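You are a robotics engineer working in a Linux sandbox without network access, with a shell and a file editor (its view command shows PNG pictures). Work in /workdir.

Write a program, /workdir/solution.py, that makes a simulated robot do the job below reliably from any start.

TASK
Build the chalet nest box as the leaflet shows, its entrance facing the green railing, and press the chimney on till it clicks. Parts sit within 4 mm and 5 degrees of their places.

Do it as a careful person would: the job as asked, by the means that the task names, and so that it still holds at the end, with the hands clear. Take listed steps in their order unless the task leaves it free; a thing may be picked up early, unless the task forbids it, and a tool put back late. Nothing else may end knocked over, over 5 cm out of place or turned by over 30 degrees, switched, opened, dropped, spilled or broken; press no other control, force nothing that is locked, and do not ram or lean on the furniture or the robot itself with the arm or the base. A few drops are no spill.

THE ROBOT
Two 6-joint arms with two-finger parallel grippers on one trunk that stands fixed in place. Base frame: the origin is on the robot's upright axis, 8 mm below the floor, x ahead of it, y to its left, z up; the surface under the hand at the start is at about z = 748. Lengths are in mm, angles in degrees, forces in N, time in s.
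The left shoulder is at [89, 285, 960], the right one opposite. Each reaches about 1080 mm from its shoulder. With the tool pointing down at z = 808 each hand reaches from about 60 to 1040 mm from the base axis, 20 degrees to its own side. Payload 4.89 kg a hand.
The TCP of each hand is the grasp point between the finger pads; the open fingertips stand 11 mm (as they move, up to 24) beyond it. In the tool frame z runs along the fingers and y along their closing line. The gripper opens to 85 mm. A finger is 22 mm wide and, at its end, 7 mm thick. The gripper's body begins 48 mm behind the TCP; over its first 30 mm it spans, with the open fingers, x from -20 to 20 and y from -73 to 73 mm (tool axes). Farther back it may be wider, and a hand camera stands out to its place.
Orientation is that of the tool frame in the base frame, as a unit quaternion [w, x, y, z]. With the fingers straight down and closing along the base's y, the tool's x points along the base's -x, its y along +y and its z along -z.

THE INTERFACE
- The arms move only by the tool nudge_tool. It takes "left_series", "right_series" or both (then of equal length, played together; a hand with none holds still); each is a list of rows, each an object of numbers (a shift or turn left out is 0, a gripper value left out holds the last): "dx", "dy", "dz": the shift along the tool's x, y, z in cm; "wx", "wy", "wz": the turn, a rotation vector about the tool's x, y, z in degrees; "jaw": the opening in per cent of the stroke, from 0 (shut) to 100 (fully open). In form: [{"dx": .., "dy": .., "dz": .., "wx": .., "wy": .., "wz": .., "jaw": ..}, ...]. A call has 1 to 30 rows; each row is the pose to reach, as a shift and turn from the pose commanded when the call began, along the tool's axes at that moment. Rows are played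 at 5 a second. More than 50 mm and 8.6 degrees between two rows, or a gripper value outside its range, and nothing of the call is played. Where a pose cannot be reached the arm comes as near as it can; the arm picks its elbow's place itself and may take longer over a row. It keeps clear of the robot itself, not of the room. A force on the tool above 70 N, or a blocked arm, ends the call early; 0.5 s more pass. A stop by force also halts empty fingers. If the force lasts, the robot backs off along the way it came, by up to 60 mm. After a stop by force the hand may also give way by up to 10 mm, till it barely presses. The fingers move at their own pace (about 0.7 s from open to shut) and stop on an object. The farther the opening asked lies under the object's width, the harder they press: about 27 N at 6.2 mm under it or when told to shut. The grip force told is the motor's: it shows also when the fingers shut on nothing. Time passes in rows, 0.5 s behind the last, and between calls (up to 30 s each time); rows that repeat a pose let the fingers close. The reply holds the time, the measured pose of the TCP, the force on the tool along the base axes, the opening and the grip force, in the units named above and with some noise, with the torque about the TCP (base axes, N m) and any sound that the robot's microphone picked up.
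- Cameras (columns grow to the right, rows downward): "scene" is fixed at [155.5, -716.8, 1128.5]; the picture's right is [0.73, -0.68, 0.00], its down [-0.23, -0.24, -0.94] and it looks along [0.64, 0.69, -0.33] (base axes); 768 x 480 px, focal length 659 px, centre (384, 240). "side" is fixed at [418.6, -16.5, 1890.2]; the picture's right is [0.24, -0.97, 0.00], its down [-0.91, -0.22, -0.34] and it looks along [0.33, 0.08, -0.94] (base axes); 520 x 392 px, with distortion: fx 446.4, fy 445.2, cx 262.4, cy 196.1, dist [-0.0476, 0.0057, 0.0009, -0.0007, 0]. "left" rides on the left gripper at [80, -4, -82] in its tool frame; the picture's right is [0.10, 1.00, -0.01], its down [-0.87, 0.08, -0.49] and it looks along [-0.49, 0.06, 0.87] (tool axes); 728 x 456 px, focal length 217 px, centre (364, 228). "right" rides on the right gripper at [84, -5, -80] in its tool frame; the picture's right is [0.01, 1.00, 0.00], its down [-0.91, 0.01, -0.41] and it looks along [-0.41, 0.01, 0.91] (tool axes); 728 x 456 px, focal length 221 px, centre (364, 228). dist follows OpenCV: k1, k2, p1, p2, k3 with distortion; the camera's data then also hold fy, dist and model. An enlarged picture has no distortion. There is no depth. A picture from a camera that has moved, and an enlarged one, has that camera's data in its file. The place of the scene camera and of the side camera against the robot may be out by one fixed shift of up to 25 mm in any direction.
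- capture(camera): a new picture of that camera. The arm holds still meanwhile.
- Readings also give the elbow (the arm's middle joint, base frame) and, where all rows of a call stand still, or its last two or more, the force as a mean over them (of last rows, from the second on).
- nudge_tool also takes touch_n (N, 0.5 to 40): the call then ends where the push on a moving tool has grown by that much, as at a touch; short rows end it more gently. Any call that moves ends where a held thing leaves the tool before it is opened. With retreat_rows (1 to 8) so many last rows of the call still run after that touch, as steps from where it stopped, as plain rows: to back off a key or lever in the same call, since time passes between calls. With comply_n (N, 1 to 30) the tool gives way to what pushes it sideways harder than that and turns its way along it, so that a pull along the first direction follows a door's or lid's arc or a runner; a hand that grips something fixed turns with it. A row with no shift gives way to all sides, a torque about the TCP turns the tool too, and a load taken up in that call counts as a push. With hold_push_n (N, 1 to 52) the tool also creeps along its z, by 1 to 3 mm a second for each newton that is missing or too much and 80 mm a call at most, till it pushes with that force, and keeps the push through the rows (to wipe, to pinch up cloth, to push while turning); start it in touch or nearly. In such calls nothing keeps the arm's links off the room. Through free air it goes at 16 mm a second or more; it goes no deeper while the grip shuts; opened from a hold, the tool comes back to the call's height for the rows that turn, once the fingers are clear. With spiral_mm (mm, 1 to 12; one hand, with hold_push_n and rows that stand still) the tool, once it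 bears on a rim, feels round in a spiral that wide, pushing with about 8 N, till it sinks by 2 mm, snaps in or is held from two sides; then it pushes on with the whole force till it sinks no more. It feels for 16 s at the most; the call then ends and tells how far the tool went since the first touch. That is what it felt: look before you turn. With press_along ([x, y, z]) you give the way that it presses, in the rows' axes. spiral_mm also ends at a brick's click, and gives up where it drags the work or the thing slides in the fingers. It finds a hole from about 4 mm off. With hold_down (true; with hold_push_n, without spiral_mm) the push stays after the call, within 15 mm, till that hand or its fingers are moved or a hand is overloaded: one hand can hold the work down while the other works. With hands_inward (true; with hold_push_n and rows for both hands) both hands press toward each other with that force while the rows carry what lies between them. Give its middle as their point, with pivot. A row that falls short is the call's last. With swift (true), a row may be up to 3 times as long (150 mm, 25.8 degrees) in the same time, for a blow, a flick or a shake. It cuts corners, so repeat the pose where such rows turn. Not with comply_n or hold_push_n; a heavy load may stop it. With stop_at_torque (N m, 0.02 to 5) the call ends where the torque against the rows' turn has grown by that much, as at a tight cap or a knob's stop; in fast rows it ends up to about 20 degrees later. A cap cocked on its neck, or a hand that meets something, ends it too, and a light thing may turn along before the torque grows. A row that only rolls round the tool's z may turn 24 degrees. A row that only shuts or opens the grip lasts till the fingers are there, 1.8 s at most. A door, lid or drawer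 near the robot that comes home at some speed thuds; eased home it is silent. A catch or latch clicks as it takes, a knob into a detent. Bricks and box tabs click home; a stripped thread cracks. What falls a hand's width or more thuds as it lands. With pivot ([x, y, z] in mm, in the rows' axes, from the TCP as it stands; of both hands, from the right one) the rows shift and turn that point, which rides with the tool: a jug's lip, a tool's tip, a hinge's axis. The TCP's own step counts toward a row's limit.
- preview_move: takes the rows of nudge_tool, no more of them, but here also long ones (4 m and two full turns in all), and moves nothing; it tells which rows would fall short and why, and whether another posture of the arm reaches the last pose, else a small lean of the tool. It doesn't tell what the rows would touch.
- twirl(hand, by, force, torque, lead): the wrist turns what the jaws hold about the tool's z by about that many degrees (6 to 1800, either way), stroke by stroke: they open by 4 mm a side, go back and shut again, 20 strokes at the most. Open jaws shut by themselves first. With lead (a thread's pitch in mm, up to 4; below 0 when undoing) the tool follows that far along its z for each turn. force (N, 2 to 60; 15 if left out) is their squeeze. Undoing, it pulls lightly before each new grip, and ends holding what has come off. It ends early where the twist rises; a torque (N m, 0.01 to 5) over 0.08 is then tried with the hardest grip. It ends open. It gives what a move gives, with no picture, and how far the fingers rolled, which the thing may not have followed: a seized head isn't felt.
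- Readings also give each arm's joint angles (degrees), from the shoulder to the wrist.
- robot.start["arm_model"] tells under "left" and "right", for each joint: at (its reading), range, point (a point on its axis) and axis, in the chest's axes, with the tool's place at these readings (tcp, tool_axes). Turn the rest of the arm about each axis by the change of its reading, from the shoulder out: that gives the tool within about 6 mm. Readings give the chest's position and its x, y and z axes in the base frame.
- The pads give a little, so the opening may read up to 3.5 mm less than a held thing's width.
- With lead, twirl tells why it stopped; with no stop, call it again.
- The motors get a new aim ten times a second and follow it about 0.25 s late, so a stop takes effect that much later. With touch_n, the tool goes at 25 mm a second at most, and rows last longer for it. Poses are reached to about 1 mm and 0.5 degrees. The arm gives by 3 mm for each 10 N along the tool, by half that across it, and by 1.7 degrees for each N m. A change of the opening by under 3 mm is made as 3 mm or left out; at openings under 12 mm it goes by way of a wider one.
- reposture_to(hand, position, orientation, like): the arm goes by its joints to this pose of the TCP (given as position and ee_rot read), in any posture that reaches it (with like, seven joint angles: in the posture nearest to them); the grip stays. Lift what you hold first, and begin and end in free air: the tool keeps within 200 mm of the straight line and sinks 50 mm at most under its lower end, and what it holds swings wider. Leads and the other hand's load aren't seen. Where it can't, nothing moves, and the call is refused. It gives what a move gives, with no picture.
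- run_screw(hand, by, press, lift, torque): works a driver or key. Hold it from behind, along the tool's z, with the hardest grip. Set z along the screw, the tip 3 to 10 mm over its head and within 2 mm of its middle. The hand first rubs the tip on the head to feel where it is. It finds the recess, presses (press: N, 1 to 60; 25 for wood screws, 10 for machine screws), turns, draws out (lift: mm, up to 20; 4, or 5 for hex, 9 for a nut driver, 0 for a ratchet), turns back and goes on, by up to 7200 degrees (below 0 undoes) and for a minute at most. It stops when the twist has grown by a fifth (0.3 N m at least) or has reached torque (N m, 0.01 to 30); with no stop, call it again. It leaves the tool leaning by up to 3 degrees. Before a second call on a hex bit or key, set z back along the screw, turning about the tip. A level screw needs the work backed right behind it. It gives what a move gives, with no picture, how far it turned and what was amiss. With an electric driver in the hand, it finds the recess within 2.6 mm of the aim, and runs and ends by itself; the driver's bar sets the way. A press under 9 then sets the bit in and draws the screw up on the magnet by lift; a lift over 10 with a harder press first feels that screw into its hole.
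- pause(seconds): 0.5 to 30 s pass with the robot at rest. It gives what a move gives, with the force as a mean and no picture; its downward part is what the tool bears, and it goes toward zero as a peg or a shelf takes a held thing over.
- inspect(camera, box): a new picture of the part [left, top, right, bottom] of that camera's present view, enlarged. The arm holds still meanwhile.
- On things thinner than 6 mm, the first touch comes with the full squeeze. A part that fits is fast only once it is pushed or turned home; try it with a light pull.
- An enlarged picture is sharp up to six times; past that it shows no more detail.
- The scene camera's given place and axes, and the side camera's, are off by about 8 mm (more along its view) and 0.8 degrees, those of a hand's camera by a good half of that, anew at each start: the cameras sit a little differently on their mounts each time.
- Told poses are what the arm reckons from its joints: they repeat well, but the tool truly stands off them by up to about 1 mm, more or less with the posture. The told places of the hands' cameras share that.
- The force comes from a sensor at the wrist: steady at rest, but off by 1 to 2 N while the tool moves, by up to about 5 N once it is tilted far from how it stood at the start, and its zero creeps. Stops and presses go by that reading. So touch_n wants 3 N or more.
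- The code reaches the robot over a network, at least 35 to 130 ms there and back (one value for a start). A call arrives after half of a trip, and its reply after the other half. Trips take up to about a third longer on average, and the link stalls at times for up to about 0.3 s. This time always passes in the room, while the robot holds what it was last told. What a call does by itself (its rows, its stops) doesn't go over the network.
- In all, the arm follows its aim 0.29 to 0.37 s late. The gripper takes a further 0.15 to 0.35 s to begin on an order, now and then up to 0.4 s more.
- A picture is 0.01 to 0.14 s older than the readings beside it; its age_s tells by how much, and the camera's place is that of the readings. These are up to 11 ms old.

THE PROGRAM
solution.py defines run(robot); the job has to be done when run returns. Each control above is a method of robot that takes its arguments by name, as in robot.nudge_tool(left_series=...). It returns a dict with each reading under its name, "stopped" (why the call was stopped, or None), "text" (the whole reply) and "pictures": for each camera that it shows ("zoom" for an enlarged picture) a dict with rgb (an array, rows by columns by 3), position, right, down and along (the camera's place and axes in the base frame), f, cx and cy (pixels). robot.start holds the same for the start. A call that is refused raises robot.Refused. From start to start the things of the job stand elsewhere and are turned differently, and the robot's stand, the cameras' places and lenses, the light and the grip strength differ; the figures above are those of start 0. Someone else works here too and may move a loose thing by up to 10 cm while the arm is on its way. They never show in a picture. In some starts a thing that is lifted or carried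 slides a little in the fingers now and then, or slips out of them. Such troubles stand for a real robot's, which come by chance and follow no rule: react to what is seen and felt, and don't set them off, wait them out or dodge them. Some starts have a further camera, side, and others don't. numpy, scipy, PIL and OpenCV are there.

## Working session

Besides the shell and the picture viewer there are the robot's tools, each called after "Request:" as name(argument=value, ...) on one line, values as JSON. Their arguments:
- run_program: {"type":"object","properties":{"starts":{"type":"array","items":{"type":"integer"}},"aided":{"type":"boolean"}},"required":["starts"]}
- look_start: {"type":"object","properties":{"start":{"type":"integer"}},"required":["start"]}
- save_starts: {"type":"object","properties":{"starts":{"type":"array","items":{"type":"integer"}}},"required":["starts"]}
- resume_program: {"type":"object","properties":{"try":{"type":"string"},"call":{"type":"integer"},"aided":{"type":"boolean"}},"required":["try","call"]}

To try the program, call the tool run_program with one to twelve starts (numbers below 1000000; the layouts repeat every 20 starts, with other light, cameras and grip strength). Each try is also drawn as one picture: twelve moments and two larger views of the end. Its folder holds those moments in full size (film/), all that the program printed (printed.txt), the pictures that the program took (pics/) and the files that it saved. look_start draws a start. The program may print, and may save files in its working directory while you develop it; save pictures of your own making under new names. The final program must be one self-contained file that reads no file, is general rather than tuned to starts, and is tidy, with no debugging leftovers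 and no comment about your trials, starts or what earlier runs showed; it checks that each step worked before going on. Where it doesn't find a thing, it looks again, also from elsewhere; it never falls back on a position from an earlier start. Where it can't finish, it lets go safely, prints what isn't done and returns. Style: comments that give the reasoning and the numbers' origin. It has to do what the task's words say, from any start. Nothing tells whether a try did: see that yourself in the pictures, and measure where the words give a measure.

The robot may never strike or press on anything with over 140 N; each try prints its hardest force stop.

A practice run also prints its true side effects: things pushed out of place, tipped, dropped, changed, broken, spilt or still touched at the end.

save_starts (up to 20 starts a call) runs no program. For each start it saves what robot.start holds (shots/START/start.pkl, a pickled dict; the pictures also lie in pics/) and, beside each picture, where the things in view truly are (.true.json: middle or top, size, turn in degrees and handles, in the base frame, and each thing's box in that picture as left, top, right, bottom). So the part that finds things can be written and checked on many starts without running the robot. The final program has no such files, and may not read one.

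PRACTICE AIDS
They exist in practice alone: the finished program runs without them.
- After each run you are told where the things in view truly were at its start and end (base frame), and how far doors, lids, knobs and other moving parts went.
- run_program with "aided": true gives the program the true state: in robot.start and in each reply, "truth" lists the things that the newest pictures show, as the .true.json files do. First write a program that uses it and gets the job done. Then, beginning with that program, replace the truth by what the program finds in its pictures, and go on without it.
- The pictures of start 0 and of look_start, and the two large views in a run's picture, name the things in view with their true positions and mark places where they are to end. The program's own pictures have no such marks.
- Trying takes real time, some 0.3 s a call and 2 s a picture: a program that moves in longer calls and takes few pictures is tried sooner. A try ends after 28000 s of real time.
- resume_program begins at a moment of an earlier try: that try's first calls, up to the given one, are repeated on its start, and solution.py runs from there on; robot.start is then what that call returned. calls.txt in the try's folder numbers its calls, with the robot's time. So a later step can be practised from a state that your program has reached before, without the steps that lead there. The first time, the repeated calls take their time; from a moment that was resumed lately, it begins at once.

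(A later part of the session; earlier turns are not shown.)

```bash
cd /workdir && cat dev/rp.py && cat src/30_vision.py && ls runs/021_start17 && head -30 runs/021_start17/log.txt | cut -c1-220
```

```text
from data import *
import pickle,types
np.set_printoptions(suppress=True,precision=1,linewidth=200)
def states(d):
    f=open(d+'/states.pkl','rb'); S={}
    while True:
        try: s=pickle.load(f); S[s['n']]=s
        except EOFError: return S
def restore(B,s):
    for c,m,g in zip([a.camera for a in B.arms]+[B.scene_camera],s['mount'],s['grey']): c.mount=m; c.grey=g
    for a,aim,r in zip(B.arms,s['aim'],s['reading']): a.aim=aim; a.reading=r
    if s['table'] is not None: B.table=s['table']; k=s.get('leafsize',205)/210; B.furniture=furniture_at(B.table,Body('l',Shape([block((0,297*k),(-210*k,210*k),(-3,0),pose=turn(y=-60))],visible=False),s['leaflet']))
    if s['scale']:
        B.kit=Kit(s['scale']); B.floor=B.kit.body('floor',s['floor']); B.loose=[B.kit.body(*b) for b in s['loose']]; B.built=[B.kit.body(*min(B.kit.steps,key=lambda st:np.abs(st[1]-b[1]).sum())) for b in s['built']]
        for a,h in zip(B.arms,s['held']): a.held=h and B.kit.body(*h)
    return B
class Run:
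    def __init__(s,d):
        s.d=d if '/' in d else 'runs/'+d.replace('_','_start'); s.S=states(s.d); s.n=int(s.d.split('start')[1].split('_')[0]); s.start=pickle.load(open(f'shots/{s.n%20}/start.pkl','rb'))
    def bench(s,n): return restore(Builder(types.SimpleNamespace(start=s.start)),s.S[n])
    def pic(s,n,B):
        st=s.S[n]; A=[Arm(B.robot,h) for h in HANDS]
        for a,r in zip(A,st['reading']): a.reading=r
        scr=[a.gripper() for a in A]+([a.as_body(smallest=25,share=.65) for a in A] if st['cam']==2 else [])
        return Picture(raw(sorted(glob.glob(f'{s.d}/pics/*_zoom.png'),key=lambda f:int(os.path.basename(f).split('_')[0]))[sorted(s.S).index(n)-len(s.S)]),([a.camera for a in B.arms]+[B.scene_camera])[st['cam']],scr)
    def show(s,n,B=None,plain=False):
        B=B or s.bench(n); p=s.pic(n,B)
        if plain: p.screens=[]
        im=draw(p,[] if plain or not B.kit else B.standing()+B.box()+[a.held.at(a.pose@a.held.pose) for a in B.arms if a.held]); cv2.putText(im,f'{s.n}:{n} '+s.S[n]['by'],(3,14),0,.5,(0,255,255)); return im
def sheet(ims,n=2,k=1,f='v/a.jpg'):
    ims=[cv2.resize(i,(int(728*k),int(456*k)),interpolation=cv2.INTER_AREA if k<1 else cv2.INTER_CUBIC) for i in ims]; ims+=[ims[0]*0]*(-len(ims)%n)
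    cv2.imwrite(f,np.vstack([np.hstack(ims[i:i+n]) for i in range(0,len(ims),n)]),[1,92])
if __name__=='__main__':
    ims=[]
    for a in sys.argv[1:]:
        if '_' in a: R=Run(a); continue
        n=int(a.rstrip('p')); ims.append(R.show(min(R.S,key=lambda k:abs(k-n)),plain=a[-1]=='p'))
    sheet(ims,*((2,1) if len(ims)<5 else (3,.75)))
def replay(R,n):
    """bench at picture call n whose look/watch give the recorded pictures in turn"""
    B=R.bench(n); q=[k for k in sorted(R.S) if k>=n]
    B.look=lambda *a,**k:R.pic(q.pop(0),B); B.watch=B.look; return B
# ======================================================================================
# Pictures, and the fitting of a shape's edges to the edges in them
# ======================================================================================


def hue_of(rgb):
    """Colour without brightness; the offset keeps the grain of dark pixels down."""
    logs = np.log(np.asarray(rgb, np.float32) + 6.0)
    return np.stack([logs[..., 0] - logs[..., 1], logs[..., 1] - logs[..., 2]], -1)


class Camera:
    """What is learnt about one camera at this start."""

    def __init__(self):
        self.mount = np.eye(4)    # from the place it is told to have to its true place
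        self.grey = None          # the hue in which it shows the table


class Picture:
    def __init__(self, data, camera, screens=()):
        self.camera = camera
        self.screens = list(screens)    # the robot's own hands, as they stood
        self.rgb = cv2.GaussianBlur(np.asarray(data["rgb"], np.float32), (0, 0), 0.7)
        self.size = np.array(self.rgb.shape[1::-1])
        self.focal = data["f"]
        self.centre = np.array([data["cx"], data["cy"]]) - 0.5    # pixel 0 spans 0 to 1
        axes = np.array([data["right"], data["down"], data["along"]]).T
        self.told = pose_of(data["position"], Rotation.from_matrix(axes))

    @property
    def pose(self):
        return self.told @ self.camera.mount

    @property
    def eye(self):
        return self.pose[:3, 3]

    def project(self, points):
        local = apply(inverse(self.pose), points)
        depth = np.maximum(local[..., 2], 1.0)
        return self.centre + self.focal * local[..., :2] / depth[..., None], depth

    def rays(self, pixels):
        return unit(np.c_[(pixels - self.centre) / self.focal, np.ones(len(pixels))])

    def frames(self, points, border=3):
        pixels, depth = self.project(points)
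        return (depth > 20) & (pixels > border).all(-1) & (pixels < self.size - 1 - border).all(-1)

    def shows(self, points, others=()):
        seen, eye = self.frames(points), self.eye
        for body in self.screens + list(others):
            if seen.any():
                seen[seen] = ~body.hides(eye, points[seen])
        return seen

    def sample(self, pixels):
        """The colours at a two-dimensional array of pixels."""
        return cv2.remap(self.rgb, pixels.astype(np.float32), None, cv2.INTER_LINEAR,
                         borderMode=cv2.BORDER_REPLICATE)

    def likeness(self, rgb, colour):
        """How well colours suit a material (its number in COLOURS), from 0 to 1."""
        least, most, first, last = np.moveaxis(np.array(list(SECTORS.values()), np.float32)[colour], -1, 0)
        hue = hue_of(rgb) - self.camera.grey
        strength = np.hypot(hue[..., 0], hue[..., 1])
        angle = (np.degrees(np.arctan2(hue[..., 1], hue[..., 0])) + 90) % 360 - 90
        fits = (ramp(strength - least, 0.05) * ramp(most - strength, 0.05)
                * ramp(angle - first, 12) * ramp(last - angle, 12))
        # In strong light the tops of pale parts burn out and lose their hue.
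        return np.maximum(fits, ramp(rgb[..., 1] - 238, 10) * (colour == COLOURS.index("pale")))


def ramp(value, width):
    """A soft step at 0."""
    return np.clip(value / width + 0.5, 0, 1)


class Edges:
    """For each visible edge point of a body, the picture's edges on a line across it."""

    # Brightness and two colour differences: shadows change the first alone, so it counts less.
    CHANNELS = np.array([[1 / 3, 1 / 3, 1 / 3], [1.5, -1.5, 0], [0, 1.5, -1.5]], np.float32)

    def __init__(self, picture, body, others, reach):
        shape, rotation = body.shape, body.pose[:3, :3]
        index, points, outward, outline = shape.contour(apply(inverse(body.pose), picture.eye))
        points = apply(body.pose, points)
        seen = picture.shows(points, others)
        self.picture, self.count = picture, int(seen.sum())
        self.index, self.points, self.outline = index[seen], points[seen], outline[seen]
        if not self.count:
            return
        self.outward = outward[seen] @ rotation.T
        self.pixels = picture.project(self.points)[0]
        along = unit(picture.project(self.points + shape.tangent[self.index] @ rotation.T)[0] - self.pixels)
        step = picture.project(self.points + self.outward)[0] - self.pixels
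        step -= along * dot(step, along)[:, None]
        self.per_mm = np.linalg.norm(step, axis=1)
        self.across = unit(step)
        self.half = int(np.clip(reach * np.median(self.per_mm), 3, 90)) + 3
        line = np.arange(-self.half, self.half + 1)
        pixels = self.pixels[:, None] + line[None, :, None] * self.across[:, None]
        rgb = sum(picture.sample(pixels + side * along[:, None]) for side in (-1.2, 0, 1.2)) / 3
        slope = np.linalg.norm(np.gradient(rgb @ self.CHANNELS.T, axis=1), axis=2)

        # An edge is a peak of the slope, placed between pixels by a parabola.  It counts by its
        # contrast, and by how well the colour just inside it suits the part.
        before, after = np.roll(slope, 1, 1), np.roll(slope, -1, 1)
        contrast = slope / (rgb.mean(2) + 30)
        peak = (slope > before) & (slope >= after) & (np.abs(line) < self.half - 1)
        inside = picture.likeness(np.roll(rgb, 2, 1), shape.edge_colour[self.index][:, None])
        self.merit = peak * contrast ** 2 / (contrast ** 2 + 0.04 ** 2) * (0.1 + 0.9 * inside)
        place = line + 0.5 * (after - before) / np.maximum(2 * slope - before - after, 1e-6)
        best = np.argsort(-self.merit, axis=1)[:, :6]
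        self.peak_merit = np.take_along_axis(self.merit, best, 1)
        self.peak_offset = np.take_along_axis(place * peak, best, 1) / self.per_mm[:, None]

    def rates(self, frame):
        """How each edge point moves outward (mm) per mm and degree of a motion in that frame."""
        lever = np.radians(np.cross(self.points - frame[:3, 3], self.outward))
        return np.hstack([self.outward @ frame[:3, :3], lever @ frame[:3, :3]])

    def match(self, expected, tolerance):
        """The offset (mm) of the best edge near each expected offset, and how good it is."""
        spread = np.hypot(tolerance, 0.7 / self.per_mm)[:, None]
        merit = self.peak_merit * np.exp(-0.5 * ((self.peak_offset - np.reshape(expected, (-1, 1))) / spread) ** 2)
        best = merit.argmax(1)[:, None]
        return np.take_along_axis(self.peak_offset, best, 1)[:, 0], np.take_along_axis(merit, best, 1)[:, 0]

    def weights(self, merit):
        """1 / variance.  Where a crease shows depends on the light, so outlines count more."""
        return merit / (np.where(self.outline, 0.4, 0.9) ** 2 + (0.6 / self.per_mm) ** 2)

    def votes(self, offsets, tolerance):
        """The summed merit of the edges near each row of offsets (trials x points, mm)."""
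        blur = max(tolerance * np.median(self.per_mm), 0.8)
        soft = cv2.GaussianBlur(self.merit.astype(np.float32), (2 * int(3 * blur) + 1, 1), blur)
        soft = np.minimum(soft * blur * 2.5, 1) * np.where(self.outline, 1, 0.4)[:, None].astype(np.float32)
        soft[:, [0, -1]] = 0
        column = np.clip(offsets * self.per_mm.astype(np.float32) + self.half + 0.5, 0, 2 * self.half)
        return soft[np.arange(self.count), column.astype(np.int32)].sum(1)


def settle(edges, rates, doubt, start, drift, tolerances):
    """Robust least squares for parameters that move the edges at the given rates.

    `doubt` is each parameter's standard deviation before the pictures, `drift` how far it has
    already been taken from that first guess.
    """
    answer, firmness = np.array(start, float), 1 / np.square(doubt)
    for tolerance in tolerances:
        matrix, pull = np.diag(firmness), -firmness * drift
        for found, rate in zip(edges, rates):
            offset, merit = found.match(rate @ answer, tolerance)
            weighted = rate.T * found.weights(merit)
            matrix, pull = matrix + weighted @ rate, pull + weighted @ offset
        answer = np.linalg.solve(matrix, pull)
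    return answer


def best_trial(edges, rates, spans, steps, tolerance):
    """The best parameters on a grid, which a nearby wrong edge cannot trap."""
    trials = lattice(*[np.arange(-int(span / step), int(span / step) + 1) * step
                       for span, step in zip(spans, steps)]).astype(np.float32)
    score = sum(found.votes(trials @ rate.T.astype(np.float32), tolerance) for found, rate in zip(edges, rates))
    return trials[np.argmax(score * (1 - 0.01 * np.square(trials / spans).sum(1)))]


# Standard deviations (mm, degrees) along and about x, y, z before a fit.
ON_TABLE = np.array([10, 10, 0.05, 0.01, 0.01, 10])
FREE = np.array([10, 10, 10, 10, 10, 10.0])


def edges_in(pictures, body, others, reach):
    found = [Edges(picture, body, others, reach) for picture in pictures]
    return [edges for edges in found if edges.count >= 6]


def fit_motion(bodies, pictures, others, frame, doubt, search=None):
    """The motion (in the base frame) that lays the bodies' edges on those in the pictures.

    `search` is how far each of the six motions in `frame` is tried on a grid first.
    """
    moved, drift = np.eye(4), np.zeros(6)
    rounds = [(2.5, (1.2, 0.9, 0.7, 0.5)), (1.5, (0.5, 0.4, 0.4))]
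    if search is not None:
        search = np.array(search, float)
        tried = np.flatnonzero(search)
        lever = np.repeat([1, np.radians(0.7 * bodies[0].shape.radius)], 3)[tried]
        # The grid is as fine as about 4000 trials allow.
        step = max(1.0, (np.prod(2 * search[tried] * lever) / 4000) ** (1 / len(tried)))
        rounds.insert(0, (np.linalg.norm(search[tried] * lever), (step, step, 0.7 * step)))
    for reach, tolerances in rounds:
        now = [body.at(moved @ body.pose) for body in bodies]
        edges = [found for body in now for found in edges_in(pictures, body, without(now, body) + others, reach)]
        if not edges:
            break
        rates, start = [found.rates(moved @ frame) for found in edges], np.zeros(6)
        if search is not None:
            start[tried] = best_trial(edges, [rate[:, tried] for rate in rates], search[tried],
                                      step / lever, 0.6 * step)
            search = None
        change = settle(edges, rates, doubt, start, drift, tolerances)
        drift += change
        moved = moved @ frame @ motion(change) @ inverse(frame)
    return moved


def fit(body, pictures, others, doubt, search=None):
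    """One body, fitted by motions in a level frame at its middle that is headed along it."""
    frame = shift(*body.middle) @ turn(z=heading(body.pose[:3, 0]))
    return body.at(fit_motion([body], pictures, others, frame, doubt, search) @ body.pose)


def colour_votes(body, pictures, others):
    """How well each visible point of the body's surface has its colour."""
    shape, votes = body.shape, []
    normals = shape.skin_normal @ body.pose[:3, :3].T
    points = apply(body.pose, shape.skin) + normals
    for picture in pictures:
        seen = dot(normals, unit(picture.eye - points)) > 0.25
        seen[seen] = picture.shows(points[seen], [body] + list(others))
        if seen.any():
            rgb = picture.sample(picture.project((points - normals)[seen])[0][None])[0]
            votes += list(picture.likeness(rgb, shape.skin_colour[seen]))
    return votes


def well_seen(body, pictures, others):
    """A free view shows about 0.4 of a part's surface."""
    return len(colour_votes(body, pictures, others)) > 0.25 * len(body.shape.skin)


def joint_support(bodies, pictures, others):
    """How well the pictures bear out what they show of the bodies, by outline and colour: 0 to 1."""
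    merits, votes = [0, 0, 0], [0]    # a few points alone prove nothing
    for body in bodies:
        around = without(bodies, body) + others
        votes += colour_votes(body, pictures, around)
        for found in edges_in(pictures, body, around, 1.5):
            merits += list(found.match(0, 0.5)[1][found.outline])
    return np.mean(merits) * np.mean(votes)


def support(body, pictures, others):
    return joint_support([body], pictures, others)


def best_pictures(pictures, body, count):
    """Those that show the most of the body, and largest."""
    points = apply(body.pose, body.shape.skin[::3])

    def worth(picture):
        return picture.shows(points).mean() ** 2 * picture.focal ** 0.5 / np.linalg.norm(picture.eye - body.middle)

    return sorted(pictures, key=worth)[-count:]


calls.txt
film
film.png
log.txt
pics
printed.txt
solution.py
states.pkl
[36] survey scale 0.954 table [725.4  11.6 735.3   5.2] leaflet [211.3  -6.3  -0.3] missing ['short log', 'short log', 'short log'] [array([ 4.5, -1.5, -2.5, -0. ,  0. , -0.2]), array([ 2.2,  3.3, -3. ,  0.1,  0.5, -0.2]
[36] PICK long log [ 745.5 -281.5  751.4] right cost 16 pitch -0 lean 0 gap 25 [ 0.  -0.  38.3]
[38]   sight True 0.85 0.74 0.46
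[40]   sight True 0.84 0.69 0.36
[43]   picked d [ 0.1  0.5  0.5 -0.   0.   0.1] gap 13.1 sup 0.36
[46]   meas floor [-0.1 -0.6 -0.7  0.2] held [-0.3  0.5  1.1 -0.   0.2  0. ] sup 0.71 box 0.60
[49]   meas floor [ 0.3  0.2 -0.8 -0.1] held [ 0.2  0.3 -1.4 -0.  -0.   0. ] sup 0.78 box 0.56
[52]   down [-0.5  0.2 -1.6  0.2  0.  -0.1] aim [0. 0. 0.] F [ 1.  -0.7  7.2] [False  True]
[55]   meas floor [-0.8 -0.3 -0.4  0. ] held [-0.2 -0.   0.1 -0.   0.2  0. ] sup 0.73 box 0.62
[59]   confirm 0.78 [-0.1  0.3 -1.2 -0.1  0.3 -0.3] box 0.56 
[59] PICK long log [628.  135.2 751.2] left cost 20 pitch -0 lean 0 gap 25 [-0.   0.  38.3]
[62]   sight True 0.84 0.73 0.49
[64]   sight True 0.85 0.77 0.42
[67]   picked d [-1.   0.3  0.4  0.  -0.   0.1] gap 13.1 sup 0.42
[70]   meas floor [ 1.1 -0.7 -0.1 -0.3] held [-0.2 -0.   1.3  0.  -0.1  0. ] sup 0.75 box 0.66
[73]   meas floor [-0.3  0.2 -0.2  0.1] held [ 0.5 -0.2 -0.4  0.  -0.1  0. ] sup 0.73 box 0.64
[78]   down [ 0.4 -0.2  0.1  0.1 -0.2 -0.1] aim [0. 0. 0.] F [-1.6  1.2  5.1] [False  True]
[81]   meas floor [ 0.  -0.1  0.   0. ] held [-0.2 -0.1 -0.3  0.   0.1  0. ] sup 0.70 box 0.61
[85]   confirm 0.81 [ 0.5  0.2 -0.  -0.1  0.1  0.1] box 0.63 
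[103] stock: missing ['short log', 'short log'] new [('short log', array([594., 188., 751.]), array([-0.,  0.,  1.]), '0.58')] gone []
[103] PICK short log [665.3 278.3 754.2] left cost 18 pitch -0 lean 0 gap 25 [-0.   0.  38.3]
[105]   sight True 0.70 0.03 0.36
[107]   sight True 0.61 0.05 0.32
[110]   picked d [-1.4 -0.6 -0.5  0.   0.  -0.3] gap 13.1 sup 0.32
[113]   meas floor [-0.2 -2.2  0.6 -0. ] held [ 0.2  0.2 -5.9  0.   0.5  0. ] sup 0.65 box 0.60
[116]   meas floor [ 0.2  0.3  0.4 -0. ] held [ 0.5 -0.4  0.2  0.   0.   0. ] sup 0.67 box 0.51
[119]   down [ 0.2  0.4 -0.3 -0.  -0.3 -0.2] aim [0. 0. 0.] F [-0.4 -0.1  5.8] [ True  True]
[124]   confirm 0.54 [ 0.2  0.5 -0.6 -0.1 -0.1  0.1] box 0.61 
[142] stock: missing ['short log'] new [('short log', array([667., 224., 752.]), array([0., 0., 1.]), '0.57')] gone []
[142] PICK short log [594.3 187.7 751.4] left cost 27 pitch -0 lean 0 gap 25 [-0.   0.  38.3]
```

```bash
cd /workdir && PYTHONPATH=dev python dev/rp.py 021_17 105p 107 124 38p && cat src/20_kit.py
```

```text
Traceback (most recent call last):
  File "/workdir/dev/rp.py", line 1, in <module>
    from data import *
  File "/workdir/dev/data.py", line 3, in <module>
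    from sol import *
  File "/workdir/dev/sol.py", line 7, in <module>
    import cv2
ModuleNotFoundError: No module named 'cv2'
```

View /workdir/v/a.jpg

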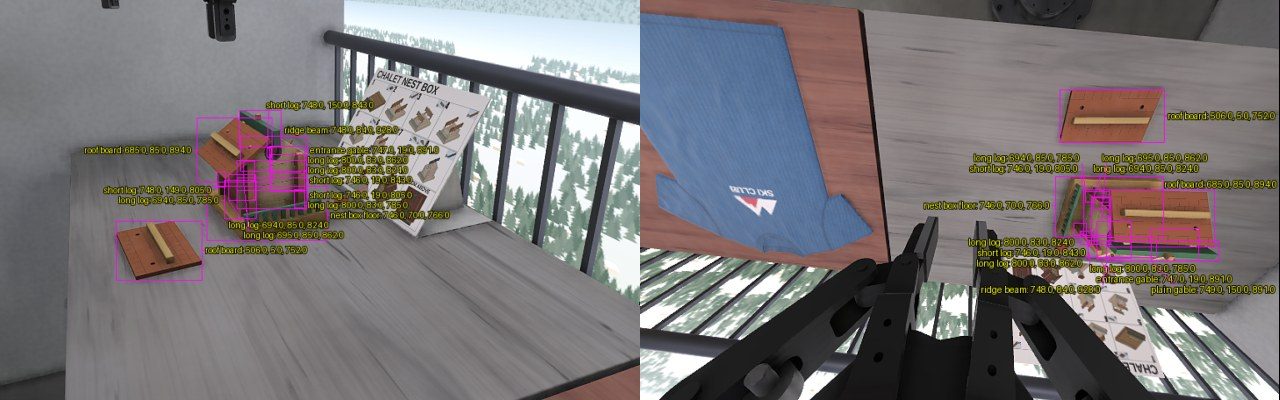

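```bash
cd /workdir && python dev/rp.py 021_17 105p 107 124 38p && cat src/20_kit.py
```

```text
# ======================================================================================
# The kit.  Its sizes were measured in rectified close pictures and are given for a kit whose
# long logs are 180 mm long; a kit is larger or smaller as a whole, by a factor that is
# measured at the start.  Each part has x along it, y across it and z up from its foot.
# ======================================================================================

# A hue is (log red/green, log green/blue), less that of the grey table.  Each material has a
# sector of that plane: (least and most strength, least and most angle).  The sectors are wide,
# since light and paint vary; parts are told apart by their shape.
SECTORS = {"pale": (0.075, 0.50, 8, 112), "brown": (0.15, 1.00, 8, 92), "red": (0.27, 1.50, -35, 48),
           "green": (0.12, 1.00, 112, 195), "white": (-1.0, 0.25, -400, 400), "grey": (-1.0, 0.12, -400, 400)}
COLOURS = list(SECTORS)

THICK = (-7.0, 7.0)                    # logs, gables and ridge beam alike
NOTCH_HALF, NOTCH_DEPTH = 7.8, 10.2    # so a joint has 0.8 mm of play to either side
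LOG_HEIGHT = 40.0
CORNER_X, CORNER_Y = 68.0, 55.0        # the walls' crossings, from the middle of the box
DECK = 26.0                            # the floor's top; its railing stands at +x
PITCH, APEX = 35.0, 65.1               # a gable's slopes, and the height at which they would meet
PEG_DOWN, PEG_LENGTH = 49.0, 9.5       # a peg stands square to the slope, so far down from the apex
RING_HEIGHT, RING_RADIUS = 27.3, 16.5  # the green ring round the entrance, on both faces
RIDGE_SEAT, RIDGE_NOTCH, RIDGE_HEIGHT, TENON = 51.6, 6.0, 32.0, 13.0
HOLE_Y, BATTEN_Y = 22.0, -6.0          # from a roof board's middle toward the ridge


class Kit:
    """The parts' shapes at one scale, and the leaflet's steps."""

    def __init__(self, scale):
        self.scale = scale
        gable = self._gable()
        self.shapes = {"floor": self._floor(), "long log": self._log(90, CORNER_X, "brown"),
                       "short log": self._log(75, CORNER_Y, "pale"), "entrance gable": gable,
                       "plain gable": gable, "ridge beam": self._ridge(), "roof board": self._board(),
                       "chimney": self._chimney()}
        self.steps = [(kind, self.scaled(place)) for kind, place in self._leaflet()]

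    def scaled(self, pose):
        return shift(*pose[:3, 3] * (self.scale - 1)) @ pose

    def body(self, kind, pose):
        return Body(kind, self.shapes[kind], pose)

    @staticmethod
    def _leaflet():
        """Each part with its place on the floor, in order; each course lies half a log higher."""
        sides = [shift(y=way * CORNER_Y) for way in (1, -1)]
        ends = [shift(x=way * CORNER_X) @ turn(z=90) for way in (1, -1)]
        for course in range(5):
            for wall in ends if course % 2 else sides:
                yield "short log" if course % 2 else "long log", shift(z=DECK + course * LOG_HEIGHT / 2) @ wall
        eaves = shift(z=DECK + 5 * LOG_HEIGHT / 2)
        yield "entrance gable", eaves @ ends[0]
        yield "plain gable", eaves @ ends[1]
        ridge = eaves @ shift(z=RIDGE_SEAT - RIDGE_NOTCH)
        yield "ridge beam", ridge
        for yaw in (0, 180):
            yield "roof board", eaves @ shift(z=APEX) @ turn(z=yaw) @ turn(x=PITCH) @ shift(y=-PEG_DOWN - HOLE_Y)
        yield "chimney", ridge @ shift(z=RIDGE_HEIGHT)

    def _bar(self, xs, ys, zs, colour, rounding=0.0, pose=np.eye(4)):
        return block(*np.array([xs, ys, zs]) * self.scale, colour, rounding, self.scaled(pose))

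    def _beside_notches(self, half, notch, *looks):
        spans = [(-half, -notch - NOTCH_HALF), (NOTCH_HALF - notch, notch - NOTCH_HALF), (notch + NOTCH_HALF, half)]
        return [self._bar(span, THICK, *looks) for span in spans]

    def _at_notches(self, notch, *looks):
        return [self._bar((x - NOTCH_HALF, x + NOTCH_HALF), THICK, *looks) for x in (-notch, notch)]

    def _log(self, half, notch, colour):
        return Shape(self._beside_notches(half, notch, (0, LOG_HEIGHT), colour, 1.4)
                     + self._at_notches(notch, (NOTCH_DEPTH, LOG_HEIGHT - NOTCH_DEPTH), colour, 0.3))

    def _floor(self):
        prisms = [self._bar((-99.6, 129.7), (-95, 95), (1.6, DECK), "brown", 1.5),
                  self._bar((118, 125.3), (-85, 85), (49, 52.3), "green", 0.5)]
        prisms += [self._bar((119, 123), (y - 4.8, y + 4.8), (DECK, 49), "green") for y in range(-80, 81, 20)]
        for way in (1, -1):    # the sills are the upper halves of short logs
            sill = shift(way * CORNER_X, 0, DECK) @ turn(z=90)
            prisms += self._beside_notches(75, CORNER_Y, (0, LOG_HEIGHT / 2), "pale", 1.4, sill)
            prisms += self._at_notches(CORNER_Y, (0, LOG_HEIGHT / 2 - NOTCH_DEPTH), "pale", 0.3, sill)
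        return Shape(prisms)

    def _gable(self):
        prisms = self._beside_notches(75, CORNER_Y, (0, NOTCH_DEPTH), "pale", 1)
        prisms.append(self._bar((-NOTCH_HALF, NOTCH_HALF), THICK, (NOTCH_DEPTH, RIDGE_SEAT), "pale", 0.3))
        slope = [(x, APEX - x * np.tan(np.radians(PITCH))) for x in (75, NOTCH_HALF)]
        half = np.array([(NOTCH_HALF, NOTCH_DEPTH), (75, NOTCH_DEPTH)] + slope) * self.scale
        for way in (1, -1):
            peg = shift(z=APEX) @ turn(y=way * PITCH) @ shift(x=way * PEG_DOWN)
            prisms += [Prism(half * [way, 1], np.array(THICK) * self.scale, "pale", 1),
                       self._bar((-3, 3), (-3, 3), (0, PEG_LENGTH), "brown", 2.2, peg)]
        return Shape(prisms)

    def _ridge(self):
        return Shape(self._beside_notches(100, CORNER_X, (0, RIDGE_NOTCH), "green", 1)
                     + [self._bar((-100, 100), THICK, (RIDGE_NOTCH, RIDGE_HEIGHT), "green", 1),
                        self._bar((-5, 5), (-5, 5), (RIDGE_HEIGHT, RIDGE_HEIGHT + TENON), "brown", 1.5)])

    def _board(self):
        holes = [(self.scaled(shift(way * CORNER_X, HOLE_Y, 8)), 4 * self.scale, "red") for way in (1, -1)]
        return Shape([self._bar((-100, 100), (-58, 58), (0, 8), "red", 0.5),
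                      self._bar((-85, 85), np.add(THICK, BATTEN_Y), (8, 22), "brown", 1.5)], holes)

    def _chimney(self):
        return Shape([self._bar((-14, 14), (-14, 14), (0, 33), "white", 0.8),
                      self._bar((-16, 16), (-16, 16), (33, 37), "red", 0.8)])


def fingertip(gap):
    """How far the fingertips stand beyond the TCP: they swing on 57 mm links, 11 to 24 mm."""
    return np.sqrt(57.0 ** 2 - (gap / 2 - 6.0) ** 2) - 33.0


def gripper_shape(gap):
    """The gripper in the tool frame, as measured in a picture taken along its x."""
    inner, tip = gap / 2, fingertip(gap)
    prisms = [block((-37, 37), (-40, 40), (-200, -85)), block((-16, 16), (-30, 30), (-85, -49))]
    for way in (90, -90):
        finger = [(inner, tip), (inner + 7, tip), (inner + 13.5, tip - 8), (inner + 13.5, tip - 36), (inner, tip - 36)]
        knuckle = [(inner, tip - 36), (inner + 13.5, tip - 36), (inner + 31, tip - 42), (68 + gap / 17, -68),
                   (60, -85), (min(inner, 6), -85), (min(inner, 6), -70)]
        prisms += [Prism(finger, (-11, 11), pose=turn(z=way)), Prism(knuckle, (-18, 18), pose=turn(z=way))]
    return Shape(prisms, visible=False)
```

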